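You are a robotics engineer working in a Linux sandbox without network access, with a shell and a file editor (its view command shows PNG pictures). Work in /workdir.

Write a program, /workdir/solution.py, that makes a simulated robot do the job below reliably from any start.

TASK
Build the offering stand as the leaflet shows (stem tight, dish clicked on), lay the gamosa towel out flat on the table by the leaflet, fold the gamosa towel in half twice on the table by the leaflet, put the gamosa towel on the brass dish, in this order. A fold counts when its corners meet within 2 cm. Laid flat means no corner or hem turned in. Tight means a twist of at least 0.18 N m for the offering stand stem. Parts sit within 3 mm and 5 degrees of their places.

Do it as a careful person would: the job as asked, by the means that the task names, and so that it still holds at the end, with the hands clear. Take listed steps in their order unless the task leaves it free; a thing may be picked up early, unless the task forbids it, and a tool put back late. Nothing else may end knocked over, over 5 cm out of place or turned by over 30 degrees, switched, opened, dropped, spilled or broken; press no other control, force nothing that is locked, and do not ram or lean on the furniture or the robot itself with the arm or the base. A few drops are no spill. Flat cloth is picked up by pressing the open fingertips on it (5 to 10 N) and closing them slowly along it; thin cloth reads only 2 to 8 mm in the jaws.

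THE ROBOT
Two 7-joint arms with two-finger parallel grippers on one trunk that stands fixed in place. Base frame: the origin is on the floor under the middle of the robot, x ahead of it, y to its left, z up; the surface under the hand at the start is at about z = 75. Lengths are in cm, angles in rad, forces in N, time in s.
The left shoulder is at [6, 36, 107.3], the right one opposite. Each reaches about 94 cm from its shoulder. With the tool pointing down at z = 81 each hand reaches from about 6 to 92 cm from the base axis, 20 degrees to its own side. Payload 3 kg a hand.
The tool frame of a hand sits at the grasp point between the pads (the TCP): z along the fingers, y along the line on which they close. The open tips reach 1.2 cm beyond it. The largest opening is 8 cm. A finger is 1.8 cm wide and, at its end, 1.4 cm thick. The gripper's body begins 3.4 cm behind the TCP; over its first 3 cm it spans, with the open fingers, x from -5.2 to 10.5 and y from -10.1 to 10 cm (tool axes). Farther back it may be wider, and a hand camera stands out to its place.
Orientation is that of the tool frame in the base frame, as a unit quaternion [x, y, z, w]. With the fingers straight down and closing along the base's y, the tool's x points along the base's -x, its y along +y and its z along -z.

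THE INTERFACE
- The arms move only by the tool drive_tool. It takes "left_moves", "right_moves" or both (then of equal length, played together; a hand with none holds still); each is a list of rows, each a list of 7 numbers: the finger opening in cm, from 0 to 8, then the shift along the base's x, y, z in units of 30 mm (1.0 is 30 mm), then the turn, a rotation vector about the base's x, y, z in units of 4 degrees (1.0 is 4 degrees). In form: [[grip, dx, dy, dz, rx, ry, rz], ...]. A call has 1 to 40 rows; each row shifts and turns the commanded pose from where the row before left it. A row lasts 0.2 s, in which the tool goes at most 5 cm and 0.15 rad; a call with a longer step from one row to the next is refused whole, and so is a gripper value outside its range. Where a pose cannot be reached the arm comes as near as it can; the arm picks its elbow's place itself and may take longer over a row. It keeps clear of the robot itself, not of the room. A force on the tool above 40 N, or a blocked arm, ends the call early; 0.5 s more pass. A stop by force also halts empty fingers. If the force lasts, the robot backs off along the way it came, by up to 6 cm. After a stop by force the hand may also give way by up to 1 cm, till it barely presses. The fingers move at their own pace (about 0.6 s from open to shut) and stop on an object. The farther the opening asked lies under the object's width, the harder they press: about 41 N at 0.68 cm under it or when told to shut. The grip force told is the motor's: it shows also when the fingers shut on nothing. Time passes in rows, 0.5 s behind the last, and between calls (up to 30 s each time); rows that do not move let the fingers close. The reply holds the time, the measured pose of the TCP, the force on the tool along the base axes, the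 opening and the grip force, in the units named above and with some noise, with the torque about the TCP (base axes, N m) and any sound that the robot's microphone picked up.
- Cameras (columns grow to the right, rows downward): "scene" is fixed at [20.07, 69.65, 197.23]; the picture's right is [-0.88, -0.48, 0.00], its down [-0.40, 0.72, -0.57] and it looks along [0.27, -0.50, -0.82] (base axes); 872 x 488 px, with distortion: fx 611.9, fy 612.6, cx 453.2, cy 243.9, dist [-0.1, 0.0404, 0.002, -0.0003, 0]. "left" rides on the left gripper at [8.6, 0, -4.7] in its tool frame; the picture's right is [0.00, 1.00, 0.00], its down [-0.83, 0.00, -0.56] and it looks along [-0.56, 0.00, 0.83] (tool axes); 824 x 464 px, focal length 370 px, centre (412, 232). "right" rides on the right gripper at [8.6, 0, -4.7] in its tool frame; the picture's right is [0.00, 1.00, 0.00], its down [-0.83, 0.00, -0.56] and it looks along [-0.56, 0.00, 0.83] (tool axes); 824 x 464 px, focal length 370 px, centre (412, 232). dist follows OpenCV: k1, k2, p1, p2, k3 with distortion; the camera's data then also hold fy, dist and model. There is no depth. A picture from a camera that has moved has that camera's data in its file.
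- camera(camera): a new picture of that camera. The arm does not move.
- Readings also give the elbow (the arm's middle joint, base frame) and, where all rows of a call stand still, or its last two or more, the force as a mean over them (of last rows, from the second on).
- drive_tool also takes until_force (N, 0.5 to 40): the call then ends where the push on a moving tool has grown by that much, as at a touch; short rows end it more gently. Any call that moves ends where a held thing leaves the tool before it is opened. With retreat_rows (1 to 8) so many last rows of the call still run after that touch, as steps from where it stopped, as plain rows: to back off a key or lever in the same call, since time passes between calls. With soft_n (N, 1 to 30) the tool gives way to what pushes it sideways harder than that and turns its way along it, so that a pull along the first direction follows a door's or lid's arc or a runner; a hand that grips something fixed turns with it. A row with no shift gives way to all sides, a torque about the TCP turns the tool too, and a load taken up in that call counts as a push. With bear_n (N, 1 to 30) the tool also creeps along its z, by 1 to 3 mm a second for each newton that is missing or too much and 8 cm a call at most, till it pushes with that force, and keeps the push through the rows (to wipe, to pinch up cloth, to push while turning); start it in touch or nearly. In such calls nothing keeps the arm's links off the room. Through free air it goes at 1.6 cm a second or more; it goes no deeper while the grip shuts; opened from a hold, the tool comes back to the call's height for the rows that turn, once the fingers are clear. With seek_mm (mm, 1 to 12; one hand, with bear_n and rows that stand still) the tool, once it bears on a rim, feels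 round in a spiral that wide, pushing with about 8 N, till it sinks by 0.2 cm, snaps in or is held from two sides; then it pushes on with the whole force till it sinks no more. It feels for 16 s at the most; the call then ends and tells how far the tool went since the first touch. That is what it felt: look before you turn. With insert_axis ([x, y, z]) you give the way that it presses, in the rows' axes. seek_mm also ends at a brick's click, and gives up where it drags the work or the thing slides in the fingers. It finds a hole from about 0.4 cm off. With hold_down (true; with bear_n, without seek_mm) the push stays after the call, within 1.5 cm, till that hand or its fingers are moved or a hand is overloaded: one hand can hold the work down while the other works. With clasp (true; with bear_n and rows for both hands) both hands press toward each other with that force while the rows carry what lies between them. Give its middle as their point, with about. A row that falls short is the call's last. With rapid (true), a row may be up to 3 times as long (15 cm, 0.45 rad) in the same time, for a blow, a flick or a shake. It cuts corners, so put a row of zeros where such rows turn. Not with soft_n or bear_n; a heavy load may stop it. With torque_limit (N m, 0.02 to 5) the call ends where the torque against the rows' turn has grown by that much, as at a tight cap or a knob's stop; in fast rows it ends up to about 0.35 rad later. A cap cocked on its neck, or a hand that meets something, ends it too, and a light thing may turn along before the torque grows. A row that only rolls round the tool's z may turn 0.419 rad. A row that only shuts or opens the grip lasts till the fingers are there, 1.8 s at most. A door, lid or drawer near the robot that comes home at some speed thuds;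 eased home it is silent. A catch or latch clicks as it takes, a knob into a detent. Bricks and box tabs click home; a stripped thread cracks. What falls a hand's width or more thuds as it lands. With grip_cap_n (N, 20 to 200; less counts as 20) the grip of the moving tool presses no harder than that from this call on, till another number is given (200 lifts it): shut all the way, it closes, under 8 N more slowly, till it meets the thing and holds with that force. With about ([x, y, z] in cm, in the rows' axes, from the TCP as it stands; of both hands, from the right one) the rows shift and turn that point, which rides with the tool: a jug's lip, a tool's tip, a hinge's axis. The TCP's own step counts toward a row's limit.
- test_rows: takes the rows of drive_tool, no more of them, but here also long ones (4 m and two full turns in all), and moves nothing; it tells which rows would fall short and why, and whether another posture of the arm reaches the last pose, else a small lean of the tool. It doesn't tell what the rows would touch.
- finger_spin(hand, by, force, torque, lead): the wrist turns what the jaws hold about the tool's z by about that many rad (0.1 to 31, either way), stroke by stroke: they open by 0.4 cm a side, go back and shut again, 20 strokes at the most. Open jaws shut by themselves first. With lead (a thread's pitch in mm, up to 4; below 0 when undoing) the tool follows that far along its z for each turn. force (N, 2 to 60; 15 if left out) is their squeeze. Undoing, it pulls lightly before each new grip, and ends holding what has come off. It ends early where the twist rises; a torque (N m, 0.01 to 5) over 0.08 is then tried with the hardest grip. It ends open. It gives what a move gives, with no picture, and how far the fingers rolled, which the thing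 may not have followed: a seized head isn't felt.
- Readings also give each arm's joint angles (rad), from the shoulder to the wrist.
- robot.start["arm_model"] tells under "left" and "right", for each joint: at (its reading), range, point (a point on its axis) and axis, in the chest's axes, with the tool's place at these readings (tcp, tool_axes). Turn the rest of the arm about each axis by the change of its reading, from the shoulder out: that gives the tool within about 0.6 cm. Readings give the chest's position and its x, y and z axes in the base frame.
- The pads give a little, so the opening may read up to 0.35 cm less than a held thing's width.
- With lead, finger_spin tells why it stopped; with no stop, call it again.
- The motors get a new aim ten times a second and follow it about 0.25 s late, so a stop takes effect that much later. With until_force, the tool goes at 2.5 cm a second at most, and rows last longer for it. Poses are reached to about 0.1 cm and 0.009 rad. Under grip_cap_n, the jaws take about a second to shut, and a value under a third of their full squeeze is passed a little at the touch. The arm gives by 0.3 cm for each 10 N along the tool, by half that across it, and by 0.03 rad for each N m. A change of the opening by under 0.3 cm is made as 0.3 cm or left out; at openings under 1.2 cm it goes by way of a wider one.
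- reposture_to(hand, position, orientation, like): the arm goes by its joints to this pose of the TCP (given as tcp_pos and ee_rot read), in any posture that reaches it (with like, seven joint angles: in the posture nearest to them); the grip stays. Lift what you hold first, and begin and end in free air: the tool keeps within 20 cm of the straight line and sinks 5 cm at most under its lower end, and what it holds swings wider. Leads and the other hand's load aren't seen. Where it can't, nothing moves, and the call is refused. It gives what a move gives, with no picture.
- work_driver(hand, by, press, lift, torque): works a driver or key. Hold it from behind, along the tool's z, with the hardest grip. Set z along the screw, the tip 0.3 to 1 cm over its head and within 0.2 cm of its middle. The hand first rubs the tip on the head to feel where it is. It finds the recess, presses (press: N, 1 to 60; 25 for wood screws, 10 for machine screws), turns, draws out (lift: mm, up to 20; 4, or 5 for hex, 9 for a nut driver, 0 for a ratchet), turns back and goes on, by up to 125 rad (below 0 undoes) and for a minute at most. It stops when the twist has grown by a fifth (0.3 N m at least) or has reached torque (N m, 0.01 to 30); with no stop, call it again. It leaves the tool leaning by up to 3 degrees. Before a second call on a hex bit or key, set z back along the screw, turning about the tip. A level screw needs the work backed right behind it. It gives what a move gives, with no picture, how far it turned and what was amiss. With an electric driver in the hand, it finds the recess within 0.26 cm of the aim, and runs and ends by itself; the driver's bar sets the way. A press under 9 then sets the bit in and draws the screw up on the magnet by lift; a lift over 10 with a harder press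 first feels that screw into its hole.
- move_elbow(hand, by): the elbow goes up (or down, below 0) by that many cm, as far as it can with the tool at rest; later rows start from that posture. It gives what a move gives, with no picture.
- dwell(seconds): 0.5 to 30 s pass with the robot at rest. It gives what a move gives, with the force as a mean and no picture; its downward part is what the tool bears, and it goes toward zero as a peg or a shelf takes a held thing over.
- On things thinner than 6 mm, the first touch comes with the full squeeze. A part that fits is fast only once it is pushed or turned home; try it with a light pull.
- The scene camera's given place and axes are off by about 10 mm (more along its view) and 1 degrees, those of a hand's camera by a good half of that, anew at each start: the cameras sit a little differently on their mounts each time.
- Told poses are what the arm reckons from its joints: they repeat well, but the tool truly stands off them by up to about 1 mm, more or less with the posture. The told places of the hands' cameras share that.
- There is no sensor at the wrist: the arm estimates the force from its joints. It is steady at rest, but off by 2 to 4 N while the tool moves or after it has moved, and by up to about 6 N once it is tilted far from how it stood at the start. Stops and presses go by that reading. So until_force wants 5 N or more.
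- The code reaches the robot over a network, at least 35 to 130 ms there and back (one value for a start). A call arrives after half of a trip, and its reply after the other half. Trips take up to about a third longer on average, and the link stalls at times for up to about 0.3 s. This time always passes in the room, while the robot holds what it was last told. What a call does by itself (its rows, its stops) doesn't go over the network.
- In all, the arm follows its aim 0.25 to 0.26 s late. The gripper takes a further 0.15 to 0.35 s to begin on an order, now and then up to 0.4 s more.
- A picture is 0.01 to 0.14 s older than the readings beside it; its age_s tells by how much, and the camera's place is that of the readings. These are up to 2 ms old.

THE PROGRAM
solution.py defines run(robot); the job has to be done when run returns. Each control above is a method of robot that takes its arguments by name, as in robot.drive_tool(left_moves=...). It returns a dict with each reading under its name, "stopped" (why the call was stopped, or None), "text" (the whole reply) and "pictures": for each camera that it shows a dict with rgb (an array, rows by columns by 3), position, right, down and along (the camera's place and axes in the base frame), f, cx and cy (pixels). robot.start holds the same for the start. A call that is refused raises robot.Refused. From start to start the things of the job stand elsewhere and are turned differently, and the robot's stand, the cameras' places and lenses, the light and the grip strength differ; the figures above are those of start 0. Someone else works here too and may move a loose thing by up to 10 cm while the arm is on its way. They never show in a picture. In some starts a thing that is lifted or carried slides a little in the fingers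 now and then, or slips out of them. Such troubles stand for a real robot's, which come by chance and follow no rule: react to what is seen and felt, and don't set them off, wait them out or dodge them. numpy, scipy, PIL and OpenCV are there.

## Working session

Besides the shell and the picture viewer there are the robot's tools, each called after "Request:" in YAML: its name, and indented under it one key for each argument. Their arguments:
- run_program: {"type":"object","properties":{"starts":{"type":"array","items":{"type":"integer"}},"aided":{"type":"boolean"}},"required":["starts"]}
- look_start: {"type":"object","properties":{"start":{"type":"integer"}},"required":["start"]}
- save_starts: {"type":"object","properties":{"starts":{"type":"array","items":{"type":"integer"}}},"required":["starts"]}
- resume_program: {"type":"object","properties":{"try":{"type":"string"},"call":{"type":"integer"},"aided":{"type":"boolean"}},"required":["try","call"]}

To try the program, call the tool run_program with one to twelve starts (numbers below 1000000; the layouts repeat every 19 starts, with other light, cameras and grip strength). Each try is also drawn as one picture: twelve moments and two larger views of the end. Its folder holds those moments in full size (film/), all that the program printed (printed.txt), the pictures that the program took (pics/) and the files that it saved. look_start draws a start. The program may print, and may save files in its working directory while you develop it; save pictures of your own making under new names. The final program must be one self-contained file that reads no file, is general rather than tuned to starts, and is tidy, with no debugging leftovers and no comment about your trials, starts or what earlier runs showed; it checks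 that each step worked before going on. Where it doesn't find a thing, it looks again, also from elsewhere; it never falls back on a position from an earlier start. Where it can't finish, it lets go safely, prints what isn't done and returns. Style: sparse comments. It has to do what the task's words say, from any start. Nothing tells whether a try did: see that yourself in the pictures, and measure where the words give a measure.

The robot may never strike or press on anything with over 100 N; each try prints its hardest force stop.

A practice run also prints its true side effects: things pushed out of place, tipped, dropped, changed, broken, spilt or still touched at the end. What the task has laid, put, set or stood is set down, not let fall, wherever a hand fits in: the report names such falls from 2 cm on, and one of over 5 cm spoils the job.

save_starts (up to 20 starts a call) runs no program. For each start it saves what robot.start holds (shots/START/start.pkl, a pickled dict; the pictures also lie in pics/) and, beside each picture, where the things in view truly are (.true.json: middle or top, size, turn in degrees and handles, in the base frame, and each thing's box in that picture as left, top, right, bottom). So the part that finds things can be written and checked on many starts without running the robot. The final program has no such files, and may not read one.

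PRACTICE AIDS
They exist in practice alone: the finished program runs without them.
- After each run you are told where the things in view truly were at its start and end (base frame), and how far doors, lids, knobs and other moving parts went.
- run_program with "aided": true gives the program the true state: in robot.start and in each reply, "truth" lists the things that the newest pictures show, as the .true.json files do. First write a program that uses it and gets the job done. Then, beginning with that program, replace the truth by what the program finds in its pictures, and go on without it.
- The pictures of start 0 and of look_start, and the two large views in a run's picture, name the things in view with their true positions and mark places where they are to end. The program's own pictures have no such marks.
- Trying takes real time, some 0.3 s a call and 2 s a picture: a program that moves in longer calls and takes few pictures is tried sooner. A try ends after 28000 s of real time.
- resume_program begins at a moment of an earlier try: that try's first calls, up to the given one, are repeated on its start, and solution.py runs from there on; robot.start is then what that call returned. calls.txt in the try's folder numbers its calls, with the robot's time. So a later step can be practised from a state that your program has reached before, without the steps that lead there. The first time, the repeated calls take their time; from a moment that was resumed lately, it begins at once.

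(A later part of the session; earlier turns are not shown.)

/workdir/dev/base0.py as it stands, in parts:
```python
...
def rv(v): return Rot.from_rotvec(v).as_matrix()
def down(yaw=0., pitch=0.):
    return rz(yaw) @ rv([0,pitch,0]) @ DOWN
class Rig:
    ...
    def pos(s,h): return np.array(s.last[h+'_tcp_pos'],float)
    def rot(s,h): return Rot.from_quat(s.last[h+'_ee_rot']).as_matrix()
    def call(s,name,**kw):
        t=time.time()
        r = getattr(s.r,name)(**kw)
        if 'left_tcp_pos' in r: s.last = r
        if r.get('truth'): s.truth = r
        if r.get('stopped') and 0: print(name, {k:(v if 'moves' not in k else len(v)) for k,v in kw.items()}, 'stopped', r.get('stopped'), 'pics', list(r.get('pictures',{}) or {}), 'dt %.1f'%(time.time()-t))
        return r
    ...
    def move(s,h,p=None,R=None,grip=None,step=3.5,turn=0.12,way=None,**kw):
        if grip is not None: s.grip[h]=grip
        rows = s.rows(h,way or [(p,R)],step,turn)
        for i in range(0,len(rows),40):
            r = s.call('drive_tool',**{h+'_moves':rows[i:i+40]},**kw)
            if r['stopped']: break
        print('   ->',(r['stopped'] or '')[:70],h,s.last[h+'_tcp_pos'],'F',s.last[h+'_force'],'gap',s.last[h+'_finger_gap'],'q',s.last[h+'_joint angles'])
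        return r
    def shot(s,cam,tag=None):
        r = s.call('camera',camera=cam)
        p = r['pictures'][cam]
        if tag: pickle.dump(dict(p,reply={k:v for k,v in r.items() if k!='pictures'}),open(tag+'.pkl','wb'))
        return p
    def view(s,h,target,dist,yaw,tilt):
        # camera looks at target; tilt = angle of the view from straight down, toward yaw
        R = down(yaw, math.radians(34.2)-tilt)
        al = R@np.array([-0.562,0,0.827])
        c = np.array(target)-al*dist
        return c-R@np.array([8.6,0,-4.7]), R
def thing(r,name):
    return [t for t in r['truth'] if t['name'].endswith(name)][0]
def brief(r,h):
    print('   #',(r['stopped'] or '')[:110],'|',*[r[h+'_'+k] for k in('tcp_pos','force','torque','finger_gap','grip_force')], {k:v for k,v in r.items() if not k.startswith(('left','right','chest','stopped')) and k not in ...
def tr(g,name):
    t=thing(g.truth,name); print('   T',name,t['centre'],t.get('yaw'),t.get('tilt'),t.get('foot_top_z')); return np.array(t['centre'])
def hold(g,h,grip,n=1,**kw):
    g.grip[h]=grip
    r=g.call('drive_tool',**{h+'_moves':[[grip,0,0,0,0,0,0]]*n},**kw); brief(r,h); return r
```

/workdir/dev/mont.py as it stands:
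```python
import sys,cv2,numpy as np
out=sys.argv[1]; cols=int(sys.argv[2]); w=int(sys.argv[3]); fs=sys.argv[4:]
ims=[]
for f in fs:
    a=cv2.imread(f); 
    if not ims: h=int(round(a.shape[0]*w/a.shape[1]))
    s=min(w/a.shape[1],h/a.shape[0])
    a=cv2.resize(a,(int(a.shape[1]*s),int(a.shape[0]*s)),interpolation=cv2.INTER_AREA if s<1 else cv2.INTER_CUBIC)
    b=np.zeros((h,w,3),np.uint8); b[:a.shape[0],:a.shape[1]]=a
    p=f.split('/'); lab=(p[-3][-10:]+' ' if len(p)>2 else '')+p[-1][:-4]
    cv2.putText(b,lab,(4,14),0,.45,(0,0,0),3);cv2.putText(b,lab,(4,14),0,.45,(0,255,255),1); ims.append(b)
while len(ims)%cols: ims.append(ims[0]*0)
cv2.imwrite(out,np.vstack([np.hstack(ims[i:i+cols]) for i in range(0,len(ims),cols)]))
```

Request:
resume_program:
  try: "006_start2"
  call: 57
  aided: true

```text
start 2: the program ran to its end; ended at 90 s after 19 calls; force stops 0; side effects: xo stem on the floor; picture: runs/007_start2/film.png
truly, at the start (base frame, cm): offering stand foot middle [65.0, -30.5, 80.3], turned -90.0 degrees; petal ring middle [48.4, -17.5, 75.6], turned 8.0 degrees; silver collar middle [50.0, -28.1, 76.0], turned 5.0 degrees; offering stand stem middle [49.0, -37.4, 77.4], turned -170.0 degrees; brass dish middle [64.0, -4.0, 76.7], turned -90.0 degrees; gamosa towel middle [57.5, 26.8, 76.9], its own corners [[51.3, 30.7, 76.1], [51.1, 17.8, 78.3], [60.0, 12.0, 76.1], [63.4, 31.8, 75.1]], 28% lying open; table by the leaflet top [64.5, 0.0, 75.0], turned -90.0 degrees; brass dish top [64.0, -4.0, 76.5], turned -90.0 degrees; offering stand leaflet middle [90.0, 0.0, 88.3], turned -90.0 degrees
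truly, at the end (base frame, cm): offering stand foot middle [65.0, -30.5, 80.3], turned -90.0 degrees; petal ring middle [65.0, -30.6, 82.0], turned 3.0 degrees; silver collar middle [65.0, -30.5, 83.6], turned 5.0 degrees; brass dish middle [64.0, -4.0, 76.7], turned -90.0 degrees; gamosa towel middle [57.5, 26.8, 76.9], its own corners [[51.3, 30.7, 76.1], [51.1, 17.8, 78.3], [60.0, 12.0, 76.1], [63.4, 31.8, 75.1]], 28% lying open; table by the leaflet top [64.5, 0.0, 75.0], turned -90.0 degrees; brass dish top [64.0, -4.0, 76.5], turned -90.0 degrees; offering stand leaflet middle [90.0, 0.0, 88.3], turned -90.0 degrees
   ->  right [48.2, -24.52, 88.0] F [1.8, 0.7, 1.3] gap 7.99 q [-1.73, -0.096, 2.023, 2.601, 0.175, 0.515, 0.489]
   ->  right [48.19, -24.65, 80.99] F [0.9, 0.3, 0.4] gap 7.99 q [-2.025, -0.36, 2.407, 2.56, 0.667, 0.382, 0.133]
   #  | [48.19, -24.66, 81.0] [0.8, -0.1, 0.3] [0.06, -0.01, 0.13] 0.0 32.7 {'clock': 69.7}
   ->  right [48.28, -24.55, 93.08] F [1.4, 0.7, 1.2] gap 0.0 q [-1.765, 0.211, 2.0, 2.583, -0.318, 0.665, 0.843]
   ->  right [64.95, -30.5, 92.86] F [1.0, 0.7, 0.8] gap 0.0 q [-2.147, -0.518, 2.178, 2.019, 0.555, 0.888, 0.072]
   ->  right [65.05, -30.47, 92.57] F [1.8, 1.2, 1.5] gap 0.0 q [-2.145, -0.527, 2.18, 2.021, 0.557, 0.878, 0.073]
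   T stem [-4.4, -60.4, 2.4] -108.0 82 [-1.5, 6.4]
   ->  right [65.03, -30.49, 89.45] F [0.4, -1.0, 0.7] gap 0.0 q [-2.201, -0.571, 2.25, 2.026, 0.606, 0.829, 0.049]
   #  | [65.03, -30.49, 89.45] [0.4, -1.0, 0.7] [0.04, 0.14, 0.09] 0.0 32.2 {'clock': 79.1}
   T stem [-4.4, -60.4, 2.4] -108.0 82 [-1.5, 6.4]
   #  | [65.06, -30.46, 88.2] [1.9, 0.2, 0.3] [-0.09, 0.14, 0.12] 0.0 32.9 {'clock': 80.8}
   T stem [-4.4, -60.4, 2.4] -108.0 82 [-1.5, 6.4]
   # the jaws are shut, and hold nothing | [65.05, -30.46, 88.2] [2.1, 0.4, 0.2] [-0.11, 0.16, 0.13] 0.0 32.1 {'clock': 82.9, 'fingers rolled': 0.0, 'strokes': 0}
   T stem [-4.4, -60.4, 2.4] -108.0 82 [-1.5, 6.4]
   T foot [65.0, -30.5, 80.3] -90.0 0 [75.0, 85.7]
   # the jaws are shut, and hold nothing | [65.05, -30.46, 88.2] [2.2, 0.2, 0.3] [-0.09, 0.17, 0.13] 0.0 32.6 {'clock': 85.1, 'fingers rolled': 0.0, 'strokes': 0}
   T stem [-4.4, -60.4, 2.4] -108.0 82 [-1.5, 6.4]
   T foot [65.0, -30.5, 80.3] -90.0 0 [75.0, 85.7]
   # the jaws are shut, and hold nothing | [65.05, -30.46, 88.2] [2.1, 0.3, 0.1] [-0.09, 0.16, 0.12] 0.0 32.4 {'clock': 87.3, 'fingers rolled': 0.0, 'strokes': 0}
   T stem [-4.4, -60.4, 2.4] -108.0 82 [-1.5, 6.4]
   T foot [65.0, -30.5, 80.3] -90.0 0 [75.0, 85.7]
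   # the jaws are shut, and hold nothing | [65.05, -30.46, 88.2] [2.4, 0.4, 0.1] [-0.12, 0.18, 0.12] 0.0 32.3 {'clock': 89.4, 'fingers rolled': 0.0, 'strokes': 0}
   T stem [-4.4, -60.4, 2.4] -108.0 82 [-1.5, 6.4]
   T foot [65.0, -30.5, 80.3] -90.0 0 [75.0, 85.7]
```

```bash
cd /workdir/runs/007_start2; cat printed.txt | cut -c1-330 | head -16
```

```text
   ->  right [48.2, -24.52, 88.0] F [1.8, 0.7, 1.3] gap 7.99 q [-1.73, -0.096, 2.023, 2.601, 0.175, 0.515, 0.489]
   ->  right [48.19, -24.65, 80.99] F [0.9, 0.3, 0.4] gap 7.99 q [-2.025, -0.36, 2.407, 2.56, 0.667, 0.382, 0.133]
   #  | [48.19, -24.66, 81.0] [0.8, -0.1, 0.3] [0.06, -0.01, 0.13] 0.0 32.7 {'clock': 69.7}
   ->  right [48.28, -24.55, 93.08] F [1.4, 0.7, 1.2] gap 0.0 q [-1.765, 0.211, 2.0, 2.583, -0.318, 0.665, 0.843]
   ->  right [64.95, -30.5, 92.86] F [1.0, 0.7, 0.8] gap 0.0 q [-2.147, -0.518, 2.178, 2.019, 0.555, 0.888, 0.072]
   ->  right [65.05, -30.47, 92.57] F [1.8, 1.2, 1.5] gap 0.0 q [-2.145, -0.527, 2.18, 2.021, 0.557, 0.878, 0.073]
   T stem [-4.4, -60.4, 2.4] -108.0 82 [-1.5, 6.4]
   ->  right [65.03, -30.49, 89.45] F [0.4, -1.0, 0.7] gap 0.0 q [-2.201, -0.571, 2.25, 2.026, 0.606, 0.829, 0.049]
   #  | [65.03, -30.49, 89.45] [0.4, -1.0, 0.7] [0.04, 0.14, 0.09] 0.0 32.2 {'clock': 79.1}
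   T stem [-4.4, -60.4, 2.4] -108.0 82 [-1.5, 6.4]
   #  | [65.06, -30.46, 88.2] [1.9, 0.2, 0.3] [-0.09, 0.14, 0.12] 0.0 32.9 {'clock': 80.8}
   T stem [-4.4, -60.4, 2.4] -108.0 82 [-1.5, 6.4]
   # the jaws are shut, and hold nothing | [65.05, -30.46, 88.2] [2.1, 0.4, 0.2] [-0.11, 0.16, 0.13] 0.0 32.1 {'clock': 82.9, 'fingers rolled': 0.0, 'strokes': 0}
   T stem [-4.4, -60.4, 2.4] -108.0 82 [-1.5, 6.4]
   T foot [65.0, -30.5, 80.3] -90.0 0 [75.0, 85.7]
   # the jaws are shut, and hold nothing | [65.05, -30.46, 88.2] [2.2, 0.2, 0.3] [-0.09, 0.17, 0.13] 0.0 32.6 {'clock': 85.1, 'fingers rolled': 0.0, 'strokes': 0}
```

View /workdir/runs/007_start2/film.png

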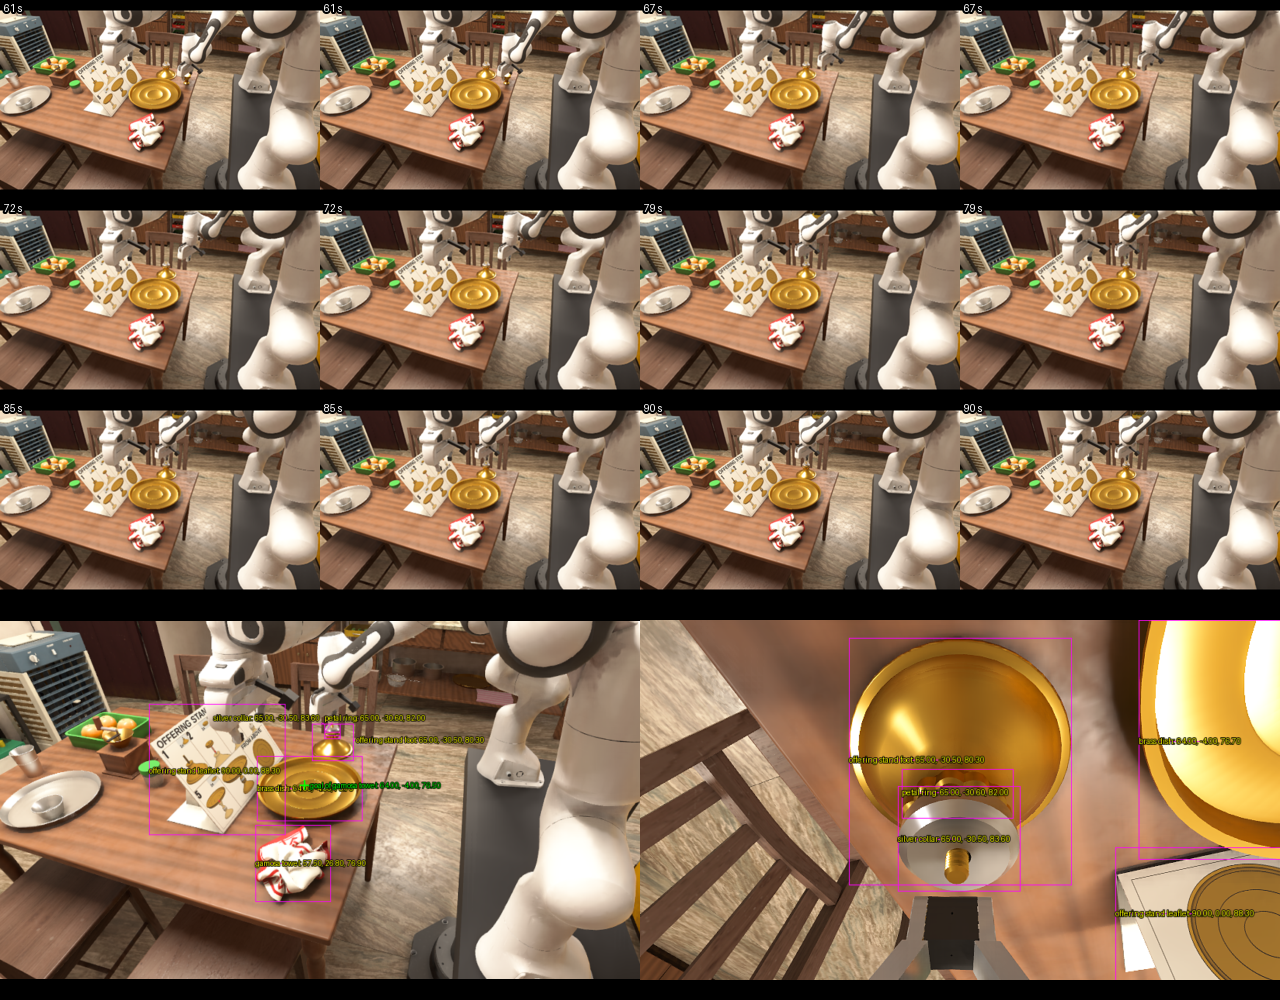

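```bash
cd /workdir/runs/007_start2; ls film; sed -n 54,62p calls.txt
```

```text
00_61s.png
01_61s.png
02_67s.png
03_67s.png
04_72s.png
05_72s.png
06_79s.png
07_79s.png
08_85s.png
09_85s.png
10_90s.png
11_90s.png
54 60.1 s drive_tool
55 61.1 s drive_tool
56 62.9 s drive_tool
57 65.1 s drive_tool
58 66.6 s drive_tool
59 68.1 s drive_tool
60 69.7 s drive_tool
61 72.1 s drive_tool
62 74.5 s drive_tool
```

```bash
cd /workdir/dev; cat > e5.py <<'EOF'
def run(robot):
    g = Rig(robot); g.truth=robot.start
    rad=math.radians; h='right'
    foot=np.array([65,-30.5]); R=g.rot(h); s=g.pos(h)
    for k in range(3):
        r=g.move(h,[s[0],s[1],84],R,step=0.5)
        if not r['stopped']: r=g.move(h,[s[0],s[1],93],R,step=1.5)
        if not r['stopped']: r=g.move(h,[*foot,93],R,step=2)
        if not r['stopped']: break
        g.move(h,[s[0],s[1],90],R,grip=8); g.shot(h); s=tr(g,'stem')
        if thing(g.truth,'stem')['tilt']>5: return
        g.move(h,[*s[:2],88],R); g.move(h,[*s[:2],81.0],R,step=2); hold(g,h,0)
    g.move(h,[*foot,92.5],R); g.shot(h); s=tr(g,'stem')
    if s[2]<85: return
    r=g.move(h,[*foot,89.5],R,step=0.2,until_force=6); brief(r,h); g.shot(h); tr(g,'stem')
    r=hold(g,h,0,5,bear_n=8);  g.shot(h); tr(g,'stem')
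    for i in range(3):
        r=g.call('finger_spin',hand=h,by=20,force=15,torque=0.3,lead=1.25); brief(r,h); g.shot(h); tr(g,'stem'); tr(g,'foot')
EOF
cat base0.py e5.py > ../solution.py
```

```text
(no output)
```

Request:
resume_program:
  try: "005_start2"
  call: 56
  aided: true

```text
start 2: the program ran to its end; ended at 268 s after 15 calls; force stops 0; side effects: none; picture: runs/008_start2/film.png
truly, at the start (base frame, cm): offering stand foot middle [65.0, -30.5, 80.3], turned -90.0 degrees; petal ring middle [48.4, -17.5, 75.6], turned 8.0 degrees; silver collar middle [50.0, -28.1, 76.0], turned 5.0 degrees; offering stand stem middle [49.0, -37.4, 77.4], turned -170.0 degrees; brass dish middle [64.0, -4.0, 76.7], turned -90.0 degrees; gamosa towel middle [57.5, 26.8, 76.9], its own corners [[51.3, 30.7, 76.1], [51.1, 17.8, 78.3], [60.0, 12.0, 76.1], [63.4, 31.8, 75.1]], 28% lying open; table by the leaflet top [64.5, 0.0, 75.0], turned -90.0 degrees; brass dish top [64.0, -4.0, 76.5], turned -90.0 degrees; offering stand leaflet middle [90.0, 0.0, 88.3], turned -90.0 degrees
truly, at the end (base frame, cm): offering stand foot middle [64.9, -29.1, 80.3], turned 177.0 degrees; petal ring middle [64.8, -29.1, 82.0], turned -90.0 degrees; silver collar middle [64.9, -29.1, 83.6], turned -88.0 degrees; offering stand stem middle [64.9, -29.1, 87.9], turned 128.0 degrees; brass dish middle [64.0, -4.0, 76.7], turned -90.0 degrees; gamosa towel middle [57.5, 26.8, 76.9], its own corners [[51.3, 30.7, 76.1], [51.1, 17.8, 78.3], [60.0, 12.0, 76.1], [63.4, 31.8, 75.1]], 28% lying open; table by the leaflet top [64.5, 0.0, 75.0], turned -90.0 degrees; brass dish top [64.0, -4.0, 76.5], turned -90.0 degrees; offering stand leaflet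 middle [90.0, 0.0, 88.3], turned -90.0 degrees
   ->  right [48.16, -24.23, 83.94] F [2.5, 0.1, -0.8] gap 5.29 q [-1.92, -0.26, 2.274, 2.583, 0.487, 0.433, 0.272]
   ->  right [48.25, -24.16, 93.0] F [0.6, 1.9, -0.7] gap 5.29 q [-1.833, 0.173, 2.084, 2.581, -0.25, 0.66, 0.803]
   ->  right [64.98, -30.45, 93.01] F [0.3, 0.5, -0.5] gap 5.25 q [-2.169, -0.499, 2.206, 2.021, 0.518, 0.88, 0.098]
   ->  right [64.98, -30.45, 92.5] F [0.5, 1.8, -1.1] gap 5.25 q [-2.197, -0.496, 2.238, 2.023, 0.517, 0.871, 0.098]
   T stem [65.0, -30.6, 89.1] -122.0 1 [85.8, 92.5]
   -> stopped in row 5 (right hand): the force on the tool changed by as muc right [64.96, -30.38, 91.81] F [-0.4, 3.4, -2.3] gap 5.25 q [-2.201, -0.51, 2.244, 2.025, 0.531, 0.859, 0.089]
   # stopped in row 5 (right hand): the force on the tool changed by as much as was asked; the commanded pose now l | [64.96, -30.38, 91.81] [-0.4, 3.4, -2.3] [-0.11, -0.06, 0.11] 5.25 40.7 {'clock': 71.5}
   T stem [65.0, -30.6, 88.5] -121.0 0 [85.2, 91.8]
   #  | [64.97, -30.38, 91.81] [-3.1, 3.5, 5.1] [-0.11, 0.02, 0.11] 5.25 41.0 {'clock': 73.2}
   T stem [65.0, -30.6, 88.5] -121.0 0 [85.2, 91.8]
   #  | [64.93, -30.01, 91.3] [0.7, 1.4, 1.0] [-0.18, -0.06, 0.02] 6.7 0.1 {'clock': 139.1, 'fingers rolled': 17.628, 'strokes': 7}
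   T stem [64.9, -30.2, 88.1] -52.0 0 [84.8, 91.4]
   T foot [64.9, -30.2, 80.3] -100.0 0 [75.0, 85.7]
   #  | [64.64, -29.48, 91.0] [2.1, 0.8, 0.7] [-0.14, 0.17, 0.16] 6.7 0.1 {'clock': 203.7, 'fingers rolled': 15.708, 'strokes': 6}
   T stem [64.8, -29.6, 87.9] 129.0 0 [84.6, 91.2]
   T foot [64.8, -29.6, 80.3] 176.0 0 [75.0, 85.7]
   #  | [64.71, -29.21, 90.83] [1.0, -0.3, 1.0] [-0.08, 0.07, 0.0] 6.7 0.2 {'clock': 268.1, 'fingers rolled': 12.584, 'strokes': 7}
   T stem [64.9, -29.1, 87.9] 128.0 0 [84.6, 91.2]
   T foot [64.9, -29.1, 80.3] 177.0 0 [75.0, 85.7]
```

```bash
cd /workdir/runs/008_start2; cat printed.txt | cut -c1-150 | head -10
```

```text
   ->  right [48.16, -24.23, 83.94] F [2.5, 0.1, -0.8] gap 5.29 q [-1.92, -0.26, 2.274, 2.583, 0.487, 0.433, 0.272]
   ->  right [48.25, -24.16, 93.0] F [0.6, 1.9, -0.7] gap 5.29 q [-1.833, 0.173, 2.084, 2.581, -0.25, 0.66, 0.803]
   ->  right [64.98, -30.45, 93.01] F [0.3, 0.5, -0.5] gap 5.25 q [-2.169, -0.499, 2.206, 2.021, 0.518, 0.88, 0.098]
   ->  right [64.98, -30.45, 92.5] F [0.5, 1.8, -1.1] gap 5.25 q [-2.197, -0.496, 2.238, 2.023, 0.517, 0.871, 0.098]
   T stem [65.0, -30.6, 89.1] -122.0 1 [85.8, 92.5]
   -> stopped in row 5 (right hand): the force on the tool changed by as muc right [64.96, -30.38, 91.81] F [-0.4, 3.4, -2.3] gap 5.25 q [-2.201, -0.5
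   # stopped in row 5 (right hand): the force on the tool changed by as much as was asked; the commanded pose now l | [64.96, -30.38, 91.81] [-0.4, 3.
   T stem [65.0, -30.6, 88.5] -121.0 0 [85.2, 91.8]
   #  | [64.97, -30.38, 91.81] [-3.1, 3.5, 5.1] [-0.11, 0.02, 0.11] 5.25 41.0 {'clock': 73.2}
   T stem [65.0, -30.6, 88.5] -121.0 0 [85.2, 91.8]
```

```bash
cd /workdir; tail -9 runs/008_start2/calls.txt | tr '\n' ';'; cd dev; cat > e6.py <<'EOF'
def run(robot):
    g = Rig(robot); g.truth=robot.start
    rad=math.radians; h='right'
    def turn(a,grip,step=0.4,**kw):
        n=math.ceil(abs(a)/step); g.grip[h]=grip
        r=g.call('drive_tool',right_moves=[[grip,0,0,0,0,0,-math.degrees(a)/n/4]]*n,**kw); brief(r,h); return r
    key="right joints allow a turn about the tool's z of"
    for k in range(8):
        hold(g,h,6.6)
        lim=g.last[key]; q7=g.last['right_joint angles'][6]; print(lim,q7)
        turn(-3.2-q7,6.6)
        g.shot(h); s=tr(g,'stem'); tr(g,'foot'); 
        R=g.rot(h); R=down(math.atan2(-R[0,1],R[1,1]))
        g.move(h,[s[0],s[1],s[2]+2.8],R)
        hold(g,h,0)
        r=turn(4.8,0,step=0.3,bear_n=20,torque_limit=0.35)
        g.shot(h); s=tr(g,'stem'); tr(g,'foot')
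        if r['stopped']: break
    r=g.call('dwell',seconds=1); brief(r,h)
    hold(g,h,6.6); r=g.call('dwell',seconds=1); brief(r,h)
EOF
cat base0.py e6.py > ../solution.py
```

```text
63 71.6 s camera;64 73.2 s drive_tool;65 73.3 s camera;66 139.1 s finger_spin;67 139.2 s camera;68 203.7 s finger_spin;69 203.8 s camera;70 268.1 s finger_spin;71 268.1 s camera;
```

Request:
resume_program:
  try: "008_start2"
  call: 64
  aided: true

```text
start 2: the program ran to its end; ended at 147 s after 45 calls; force stops 0; side effects: none; picture: runs/009_start2/film.png
truly, at the start (base frame, cm): offering stand foot middle [65.0, -30.5, 80.3], turned -90.0 degrees; petal ring middle [48.4, -17.5, 75.6], turned 8.0 degrees; silver collar middle [50.0, -28.1, 76.0], turned 5.0 degrees; offering stand stem middle [49.0, -37.4, 77.4], turned -170.0 degrees; brass dish middle [64.0, -4.0, 76.7], turned -90.0 degrees; gamosa towel middle [57.5, 26.8, 76.9], its own corners [[51.3, 30.7, 76.1], [51.1, 17.8, 78.3], [60.0, 12.0, 76.1], [63.4, 31.8, 75.1]], 28% lying open; table by the leaflet top [64.5, 0.0, 75.0], turned -90.0 degrees; brass dish top [64.0, -4.0, 76.5], turned -90.0 degrees; offering stand leaflet middle [90.0, 0.0, 88.3], turned -90.0 degrees
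truly, at the end (base frame, cm): offering stand foot middle [65.3, -31.2, 80.3], turned -93.0 degrees; petal ring middle [65.3, -31.3, 82.0], turned -1.0 degrees; silver collar middle [65.2, -31.3, 83.6], turned 1.0 degrees; offering stand stem middle [65.3, -31.2, 87.9], turned -147.0 degrees; brass dish middle [64.0, -4.0, 76.7], turned -90.0 degrees; gamosa towel middle [57.5, 26.8, 76.9], its own corners [[51.3, 30.7, 76.1], [51.1, 17.8, 78.3], [60.0, 12.0, 76.1], [63.4, 31.8, 75.1]], 28% lying open; table by the leaflet top [64.5, 0.0, 75.0], turned -90.0 degrees; brass dish top [64.0, -4.0, 76.5], turned -90.0 degrees; offering stand leaflet middle [90.0, 0.0, 88.3], turned -90.0 degrees
-0.09, 0.04, 0.11] 6.59 0.1 {'clock': 112.0}
[0.524, -5.76] 1.599
   #  | [65.01, -30.67, 89.99] [1.7, 0.7, 0.1] [-0.04, 0.21, 0.05] 6.59 0.1 {'clock': 115.0}
   T stem [65.0, -30.9, 88.2] 132.0 0 [84.9, 91.5]
   T foot [65.0, -30.9, 80.3] -90.0 0 [75.0, 85.7]
   ->  right [64.96, -30.98, 90.97] F [0.5, 0.4, 0.7] gap 6.59 q [-2.244, -0.503, 2.286, 2.037, 0.527, 0.827, -2.873]
   #  | [64.97, -30.96, 91.01] [1.8, 0.9, 0.9] [-0.06, 0.18, 0.08] 5.33 42.2 {'clock': 117.5}
   #  | [65.17, -30.75, 90.8] [2.1, 5.8, 18.7] [-0.05, 0.41, 0.03] 5.33 42.2 {'clock': 121.5}
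   T stem [65.1, -31.0, 88.0] -143.0 0 [84.7, 91.3]
   T foot [65.1, -31.0, 80.3] -91.0 0 [75.0, 85.7]
   #  | [65.18, -30.74, 90.8] [2.2, 0.4, 0.2] [-0.04, 0.15, 0.07] 6.62 0.2 {'clock': 123.4}
[0.524, -5.76] 1.597
   #  | [64.99, -30.89, 89.93] [1.4, 0.4, 1.9] [-0.05, 0.23, 0.09] 6.62 0.0 {'clock': 126.3}
   T stem [65.1, -31.0, 88.0] -143.0 0 [84.7, 91.3]
   T foot [65.1, -31.0, 80.3] -91.0 0 [75.0, 85.7]
   ->  right [65.08, -31.08, 90.78] F [2.1, 0.7, 1.1] gap 6.62 q [-2.243, -0.517, 2.283, 2.03, 0.534, 0.833, -2.871]
   #  | [65.05, -31.06, 90.8] [3.3, 0.4, 1.2] [-0.09, 0.24, -0.04] 5.33 41.7 {'clock': 129.0}
   #  | [65.23, -30.94, 90.6] [2.0, 3.5, 19.6] [-0.13, 0.23, 0.03] 5.33 42.0 {'clock': 134.2}
   T stem [65.2, -31.2, 87.9] -58.0 0 [84.6, 91.2]
   T foot [65.2, -31.2, 80.3] -92.0 0 [75.0, 85.7]
   #  | [65.25, -30.93, 90.6] [2.0, 0.3, 0.5] [-0.16, 0.04, 0.09] 6.62 0.1 {'clock': 135.7}
[0.524, -5.76] 1.599
   #  | [65.06, -31.12, 89.73] [0.7, 1.4, 0.1] [-0.23, -0.01, 0.16] 6.62 0.1 {'clock': 138.8}
   T stem [65.2, -31.2, 87.9] -58.0 0 [84.6, 91.2]
   T foot [65.2, -31.2, 80.3] -92.0 0 [75.0, 85.7]
   ->  right [65.25, -31.17, 90.65] F [0.4, 2.2, -0.2] gap 6.62 q [-2.246, -0.525, 2.283, 2.023, 0.538, 0.834, -2.871]
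   #  | [65.22, -31.16, 90.65] [0.0, 0.7, 0.2] [-0.25, -0.11, -0.04] 5.33 41.8 {'clock': 141.3}
   # stopped in row 7 (right hand): the torque grew by the amount asked; the commanded pose is now the measured one | [65.18, -31.17, 90.57] [-1.7, 0.4, 3.1] [-0.34, -0.14, 0.09] 5.33 41.7 {'clock': 143.2}
   T stem [65.3, -31.2, 87.9] -147.0 0 [84.6, 91.2]
   T foot [65.3, -31.2, 80.4] -93.0 0 [75.0, 85.7]
   #  | [65.18, -31.17, 90.57] [-0.2, 0.3, 1.1] [-0.18, 0.11, 0.18] 5.33 42.1 {'clock': 144.9}
   #  | [65.18, -31.17, 90.58] [1.2, -0.2, 1.0] [-0.08, 0.11, 0.01] 6.62 0.1 {'clock': 145.9}
   #  | [65.18, -31.17, 90.57] [0.9, -0.1, 1.1] [-0.1, 0.08, 0.0] 6.62 0.0 {'clock': 147.4}
```

```bash
cd /workdir/runs/009_start2; cat printed.txt | cut -c1-230 | head -14
```

```text
   #  | [64.99, -30.4, 91.21] [1.5, 0.1, 1.7] [-0.11, 0.11, 0.05] 6.59 0.1 {'clock': 75.5}
[2.269, -3.84] 0.086
   #  | [65.05, -30.5, 90.98] [0.9, 0.0, 1.9] [0.07, 0.08, -0.02] 6.59 0.1 {'clock': 77.9}
   T stem [65.0, -30.6, 88.5] -123.0 0 [85.2, 91.8]
   T foot [65.0, -30.6, 80.3] -90.0 0 [75.0, 85.7]
   ->  right [65.0, -30.6, 91.28] F [0.9, 0.1, 0.5] gap 6.59 q [-2.342, -0.45, 2.402, 2.037, 0.414, 0.808, -3.128]
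   #  | [65.01, -30.55, 91.29] [1.4, 0.7, 0.9] [-0.07, 0.14, -0.16] 5.33 42.3 {'clock': 80.5}
   #  | [64.96, -30.55, 91.06] [-3.8, 1.3, 21.0] [-0.04, 0.27, -0.06] 5.33 42.0 {'clock': 87.3}
   T stem [65.0, -30.7, 88.4] -38.0 0 [85.1, 91.7]
   T foot [65.0, -30.7, 80.3] -90.0 0 [75.0, 85.7]
   #  | [64.95, -30.56, 91.06] [0.6, 0.5, 1.0] [-0.08, 0.11, -0.02] 6.62 0.0 {'clock': 89.0}
[0.873, -5.411] 1.281
   #  | [64.95, -30.54, 90.23] [1.5, 1.0, 1.0] [-0.04, 0.22, -0.04] 6.62 0.0 {'clock': 92.1}
   T stem [65.0, -30.7, 88.4] -38.0 0 [85.1, 91.7]
```

```bash
cd /workdir; tail -1 runs/009_start2/calls.txt; cd dev; cat > e7.py <<'EOF'
def run(robot):
    g = Rig(robot); g.truth=robot.start
    rad=math.radians; h='right'
    g.move(h,[65,-31,102],None,grip=4)
    r=g.call('reposture_to',hand=h,position=[52,-15,102],orientation=[0,1,0,0],like=[0.1,0,0.1,2,0,1.1,0.1]); brief(r,h); print(r['right_joint angles'])
    c=np.array([64,-4.]); u=np.array([-1,-0.3]); u/=np.linalg.norm(u)
    R=down(math.atan2(u[1],u[0])+math.pi/2)
    p=c+u*15.2
    g.move(h,[*p,86],R); g.shot(h); g.move(h,[*p,80],R); 
    r=g.move(h,[*p,76],R,step=0.3,until_force=6); g.shot(h)
    g.move(h,g.pos(h)+[0,0,0.3],R); hold(g,h,0); g.shot(h); tr(g,'dish')
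    r=g.move(h,g.pos(h)+[0,0,3],R,step=0.5); g.shot(h); tr(g,'dish'); brief(r,h)
    r=g.move(h,g.pos(h)+[-3,0,15],R,step=1.5); g.shot(h); tr(g,'dish'); brief(g.call('dwell',seconds=1),h)
    d=tr(g,'dish')
    g.move('left',[55,32,100],down(rad(-90)))
    g.move('left',*g.view('left',[d[0],d[1],92],42,rad(-95),rad(90))); g.shot('left'); g.shot('scene'); tr(g,'dish')
EOF
cat base0.py e7.py > ../solution.py
```

```text
109 147.4 s dwell
```

Request:
resume_program:
  try: "009_start2"
  call: 109
  aided: true

```text
start 2: the program ran to its end; ended at 174 s after 19 calls; force stops 0; side effects: xo dish is still touched; picture: runs/010_start2/film.png
truly, at the start (base frame, cm): offering stand foot middle [65.0, -30.5, 80.3], turned -90.0 degrees; petal ring middle [48.4, -17.5, 75.6], turned 8.0 degrees; silver collar middle [50.0, -28.1, 76.0], turned 5.0 degrees; offering stand stem middle [49.0, -37.4, 77.4], turned -170.0 degrees; brass dish middle [64.0, -4.0, 76.7], turned -90.0 degrees; gamosa towel middle [57.5, 26.8, 76.9], its own corners [[51.3, 30.7, 76.1], [51.1, 17.8, 78.3], [60.0, 12.0, 76.1], [63.4, 31.8, 75.1]], 28% lying open; table by the leaflet top [64.5, 0.0, 75.0], turned -90.0 degrees; brass dish top [64.0, -4.0, 76.5], turned -90.0 degrees; offering stand leaflet middle [90.0, 0.0, 88.3], turned -90.0 degrees
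truly, at the end (base frame, cm): offering stand stem middle [65.3, -31.2, 87.9], turned -147.0 degrees; brass dish middle [59.4, -4.4, 88.1], turned -88.0 degrees; gamosa towel middle [57.5, 26.8, 76.9], its own corners [[51.3, 30.7, 76.1], [51.1, 17.8, 78.3], [60.0, 12.0, 76.1], [63.4, 31.8, 75.1]], 28% lying open; table by the leaflet top [64.5, 0.0, 75.0], turned -90.0 degrees; brass dish top [59.3, -4.4, 87.9], turned -88.0 degrees; offering stand leaflet middle [90.0, 0.0, 88.3], turned -90.0 degrees
   ->  right [64.95, -31.03, 102.02] F [1.1, 2.6, 0.0] gap 4.03 q [-1.878, -0.583, 1.796, 1.943, 0.642, 1.138, -1.386]
   #  | [52.04, -15.01, 102.01] [1.2, 0.8, 1.2] [-0.12, 0.03, 0.16] 4.03 0.1 {'clock': 152.7}
[0.007, -0.068, 0.417, 2.283, 0.035, 0.925, 0.4]
   ->  right [49.35, -8.45, 85.94] F [0.8, 1.3, -0.3] gap 4.03 q [0.202, 0.279, 0.349, 2.347, -0.195, 0.541, 1.988]
   ->  right [49.47, -8.27, 80.01] F [1.6, 1.2, 2.2] gap 4.03 q [0.361, 0.422, 0.182, 2.328, -0.182, 0.4, 1.976]
   -> stopped in row 10 (right hand): the force on the tool changed by as mu right [49.47, -8.41, 77.78] F [0.0, -0.4, 3.6] gap 4.0 q [0.597, 0.471, -0.026, 2.321, 0.038, 0.344, 1.817]
   ->  right [49.48, -8.39, 77.97] F [1.8, 0.4, 0.2] gap 4.03 q [0.593, 0.468, -0.024, 2.316, 0.038, 0.361, 1.815]
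   #  | [49.51, -8.38, 78.15] [-1.7, -1.2, 3.0] [0.22, -0.58, -0.08] 1.15 42.0 {'clock': 161.4}
   T dish [64.2, -3.9, 76.8] -90.0 1 [74.9, 78.7]
   ->  right [49.46, -8.36, 81.03] F [0.0, 0.4, -0.5] gap 0.93 q [0.604, 0.386, -0.033, 2.337, 0.031, 0.419, 1.822]
   T dish [63.9, -4.0, 77.6] -90.0 8 [73.1, 82.1]
   #  | [49.46, -8.36, 81.03] [0.0, 0.4, -0.5] [0.28, -0.72, -0.05] 0.93 41.6 {'clock': 163.2}
   ->  right [46.5, -8.39, 95.95] F [0.4, 1.3, -3.4] gap 0.63 q [0.618, 0.003, -0.023, 2.37, 0.014, 0.805, 1.866]
   T dish [59.3, -4.4, 87.9] -88.0 26 [77.7, 98.2]
   #  | [46.4, -8.41, 95.92] [0.3, 0.0, -4.0] [-0.34, 0.57, 0.06] 0.63 41.7 {'clock': 167.9}
   T dish [59.4, -4.4, 88.1] -88.0 25 [78.0, 98.1]
   ->  left [55.04, 31.93, 99.93] F [-0.7, -0.6, -0.6] gap 7.99 q [0.031, -0.073, 0.049, 2.354, 0.009, 0.86, -1.494]
   ->  left [62.37, 28.77, 96.64] F [-0.4, -0.6, -1.7] gap 7.99 q [-0.145, 0.342, 0.014, 2.004, 0.984, 1.295, -2.339]
   T dish [59.4, -4.4, 88.1] -88.0 25 [78.0, 98.1]
```

```bash
cd /workdir/runs/010_start2/pics; python3 /workdir/dev/mont.py /workdir/tmp/a.png 2 824 $(ls *.png | grep -v ^000 | tail -7 | sed -n '2,3p;5,6p')
```

```text
(no output)
```

View /workdir/tmp/a.png

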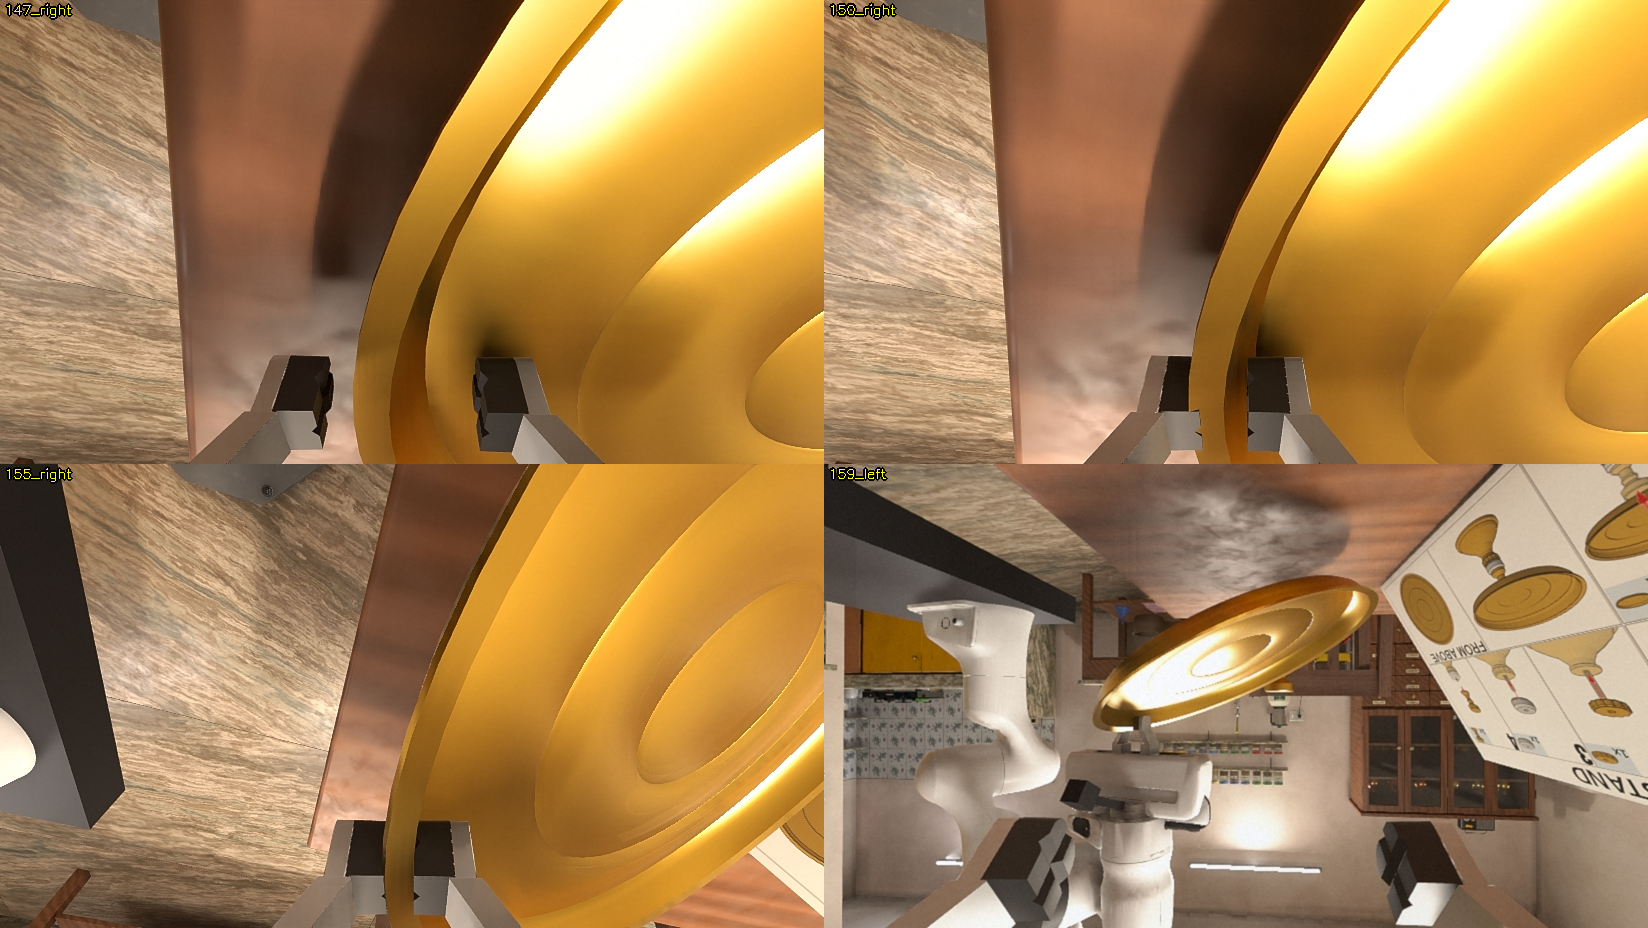

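```bash
cd /workdir/dev; cat >> base0.py <<'EOF'
EOF
cat > e7.py <<'EOF'
def run(robot):
    g = Rig(robot); g.truth=robot.start
    rad=math.radians; h='right'
    g.move(h,[65,-31,102],None,grip=3)
    r=g.call('reposture_to',hand=h,position=[52,-15,102],orientation=[0,1,0,0],like=[0.1,0,0.1,2,0,1.1,0.1])
    c=np.array([64,-4.]); u=np.array([-1,-0.6]); u/=np.linalg.norm(u); U=np.array([*u,0])
    R=rv(np.cross([0,0,1],U)*rad(23))@down(math.atan2(u[1],u[0])-math.pi/2+2*math.pi); print(R[:,2])
    p=np.array([*(c+u*15.25),77.95])
    g.move(h,p-R[:,2]*8,R); g.shot(h); g.move(h,p-R[:,2]*2,R); 
    r=g.move(h,p,R,step=0.3,until_force=6); g.shot(h)
    hold(g,h,0); g.shot(h); tr(g,'dish')
    r=g.move(h,g.pos(h)+[0,0,3],R,step=0.5); g.shot(h); tr(g,'dish')
    r=g.move(h,g.pos(h)+[-3,0,19],R,step=1.5); g.shot(h); brief(g.call('dwell',seconds=1),h)
    d=tr(g,'dish')
    g.move('left',[55,32,100],down(rad(-90)))
    g.move('left',*g.view('left',[d[0],d[1],96],40,rad(-95),rad(100))); g.shot('left'); d=tr(g,'dish')
    f=np.array([65.3,-31.2,95.5])
    r=g.move(h,g.pos(h)+[f[0]-d[0],f[1]-d[1],0],R,step=2); g.shot(h); d=tr(g,'dish')
    r=g.move(h,g.pos(h)+f-d,R,step=1); g.shot(h); d=tr(g,'dish')
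    g.move('left',*g.view('left',[f[0],f[1],92],36,rad(-85),rad(95))); g.shot('left'); d=tr(g,'dish')
    r=g.move(h,g.pos(h)+[0,0,-6],R,step=0.2,until_force=5); brief(r,h); g.shot(h);  g.shot('left'); d=tr(g,'dish'); tr(g,'stem')
EOF
cat base0.py e7.py > ../solution.py
```

```text
(no output)
```

Request:
resume_program:
  try: "009_start2"
  call: 109
  aided: true

```text
start 2: the program ran to its end; ended at 190 s after 26 calls; force stops 0; side effects: xo dish is still touched; picture: runs/011_start2/film.png
truly, at the start (base frame, cm): offering stand foot middle [65.0, -30.5, 80.3], turned -90.0 degrees; petal ring middle [48.4, -17.5, 75.6], turned 8.0 degrees; silver collar middle [50.0, -28.1, 76.0], turned 5.0 degrees; offering stand stem middle [49.0, -37.4, 77.4], turned -170.0 degrees; brass dish middle [64.0, -4.0, 76.7], turned -90.0 degrees; gamosa towel middle [57.5, 26.8, 76.9], its own corners [[51.3, 30.7, 76.1], [51.1, 17.8, 78.3], [60.0, 12.0, 76.1], [63.4, 31.8, 75.1]], 28% lying open; table by the leaflet top [64.5, 0.0, 75.0], turned -90.0 degrees; brass dish top [64.0, -4.0, 76.5], turned -90.0 degrees; offering stand leaflet middle [90.0, 0.0, 88.3], turned -90.0 degrees
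truly, at the end (base frame, cm): offering stand foot middle [65.2, -31.2, 80.3], turned -93.0 degrees; petal ring middle [65.3, -31.3, 82.0], turned -1.0 degrees; silver collar middle [65.2, -31.3, 83.6], turned 1.0 degrees; offering stand stem middle [65.2, -31.2, 87.9], turned -148.0 degrees; brass dish middle [65.2, -31.3, 92.1], turned -87.0 degrees; gamosa towel middle [57.5, 26.8, 76.9], its own corners [[51.3, 30.7, 76.1], [51.1, 17.8, 78.3], [60.0, 12.0, 76.2], [63.4, 31.8, 75.1]], 28% lying open; table by the leaflet top [64.5, 0.0, 75.0], turned -90.0 degrees; brass dish top [65.2, -31.3, 91.9], turned -87.0 degrees; offering stand leaflet middle [90.0, 0.0, 88.3], turned -90.0 degrees
   ->  right [64.95, -31.03, 102.02] F [1.1, 2.7, 0.0] gap 3.03 q [-1.878, -0.583, 1.796, 1.943, 0.642, 1.138, -1.386]
[ 0.33504918  0.20102951 -0.92050485]
   ->  right [48.21, -13.34, 85.32] F [2.4, 0.2, 1.5] gap 3.03 q [0.295, 0.255, -0.024, 2.536, -1.269, -0.117, -0.553]
   ->  right [50.25, -12.28, 79.74] F [-0.5, 0.1, 1.2] gap 3.03 q [0.148, 0.494, 0.145, 2.244, -2.023, -0.049, 0.188]
   ->  right [50.92, -11.86, 77.94] F [1.5, -0.2, 0.2] gap 3.03 q [0.126, 0.555, 0.178, 2.201, -2.051, -0.014, 0.204]
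   #  | [50.95, -11.92, 77.89] [0.6, -0.6, 0.3] [-0.07, 0.3, 0.0] 0.52 41.8 {'clock': 162.2}
   T dish [63.7, -3.3, 76.8] -87.0 1 [74.7, 79.0]
   ->  right [50.92, -11.92, 80.86] F [0.9, -0.7, -3.5] gap 0.52 q [0.229, 0.466, 0.063, 2.255, -1.913, -0.075, 0.089]
   T dish [63.6, -3.1, 79.9] -86.0 2 [77.5, 82.3]
   ->  right [48.08, -11.71, 100.13] F [2.2, 0.4, -5.7] gap 0.52 q [-0.365, -0.333, 0.96, 2.616, 0.67, 0.391, -2.068]
   #  | [48.06, -11.8, 100.13] [1.7, 0.6, -5.2] [-0.5, 0.77, 0.06] 0.52 42.0 {'clock': 170.2}
   T dish [60.8, -3.1, 99.0] -87.0 1 [96.8, 101.2]
   ->  left [55.06, 31.93, 99.98] F [-1.6, -0.4, 0.0] gap 7.99 q [0.031, -0.073, 0.049, 2.353, 0.009, 0.862, -1.501]
   ->  left [63.62, 28.39, 94.94] F [-0.3, -1.5, -1.9] gap 7.99 q [-0.204, 0.463, 0.042, 1.929, 1.089, 1.405, -2.4]
   T dish [60.8, -3.1, 99.0] -87.0 1 [96.8, 101.2]
   ->  right [52.47, -39.89, 99.93] F [0.8, 0.5, -4.8] gap 0.52 q [-0.496, -0.262, 0.4, 2.623, 0.695, 0.532, -2.765]
   T dish [65.2, -31.2, 98.8] -87.0 1 [96.5, 101.0]
   ->  right [52.55, -39.88, 96.68] F [0.1, -0.1, -3.2] gap 0.52 q [-0.461, -0.175, 0.386, 2.637, 0.764, 0.436, -2.85]
   T dish [65.2, -31.1, 95.6] -86.0 1 [93.4, 97.9]
   ->  left [62.87, -3.76, 94.05] F [-0.1, -0.4, -2.0] gap 7.99 q [0.201, 0.52, 0.318, 1.888, 1.461, 0.721, -2.227]
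   T dish [65.2, -31.2, 95.5] -86.0 1 [93.3, 97.8]
   -> stopped in row 21 (right hand): the force on the tool changed by as mu right [52.47, -39.92, 93.0] F [1.7, -1.3, -1.6] gap 0.52 q [-0.424, -0.068, 0.372, 2.639, 0.867, 0.339, -2.948]
   # stopped in row 21 (right hand): the force on the tool changed by as much as was asked; the commanded pose now  | [52.47, -39.92, 93.0] [1.7, -1.3, -1.6] [-0.24, 0.79, 0.12] 0.52 41.8 {'clock': 189.6}
   T dish [65.2, -31.3, 92.1] -87.0 1 [90.0, 94.1]
   T stem [65.2, -31.2, 87.9] -148.0 0 [84.6, 91.2]
```

```bash
cd /workdir/runs/011_start2/pics; python3 /workdir/dev/mont.py /workdir/tmp/a.png 2 824 $(ls *_left.png | grep -v ^000 | tail -3) $(ls *_right.png | tail -1)
```

```text
(no output)
```

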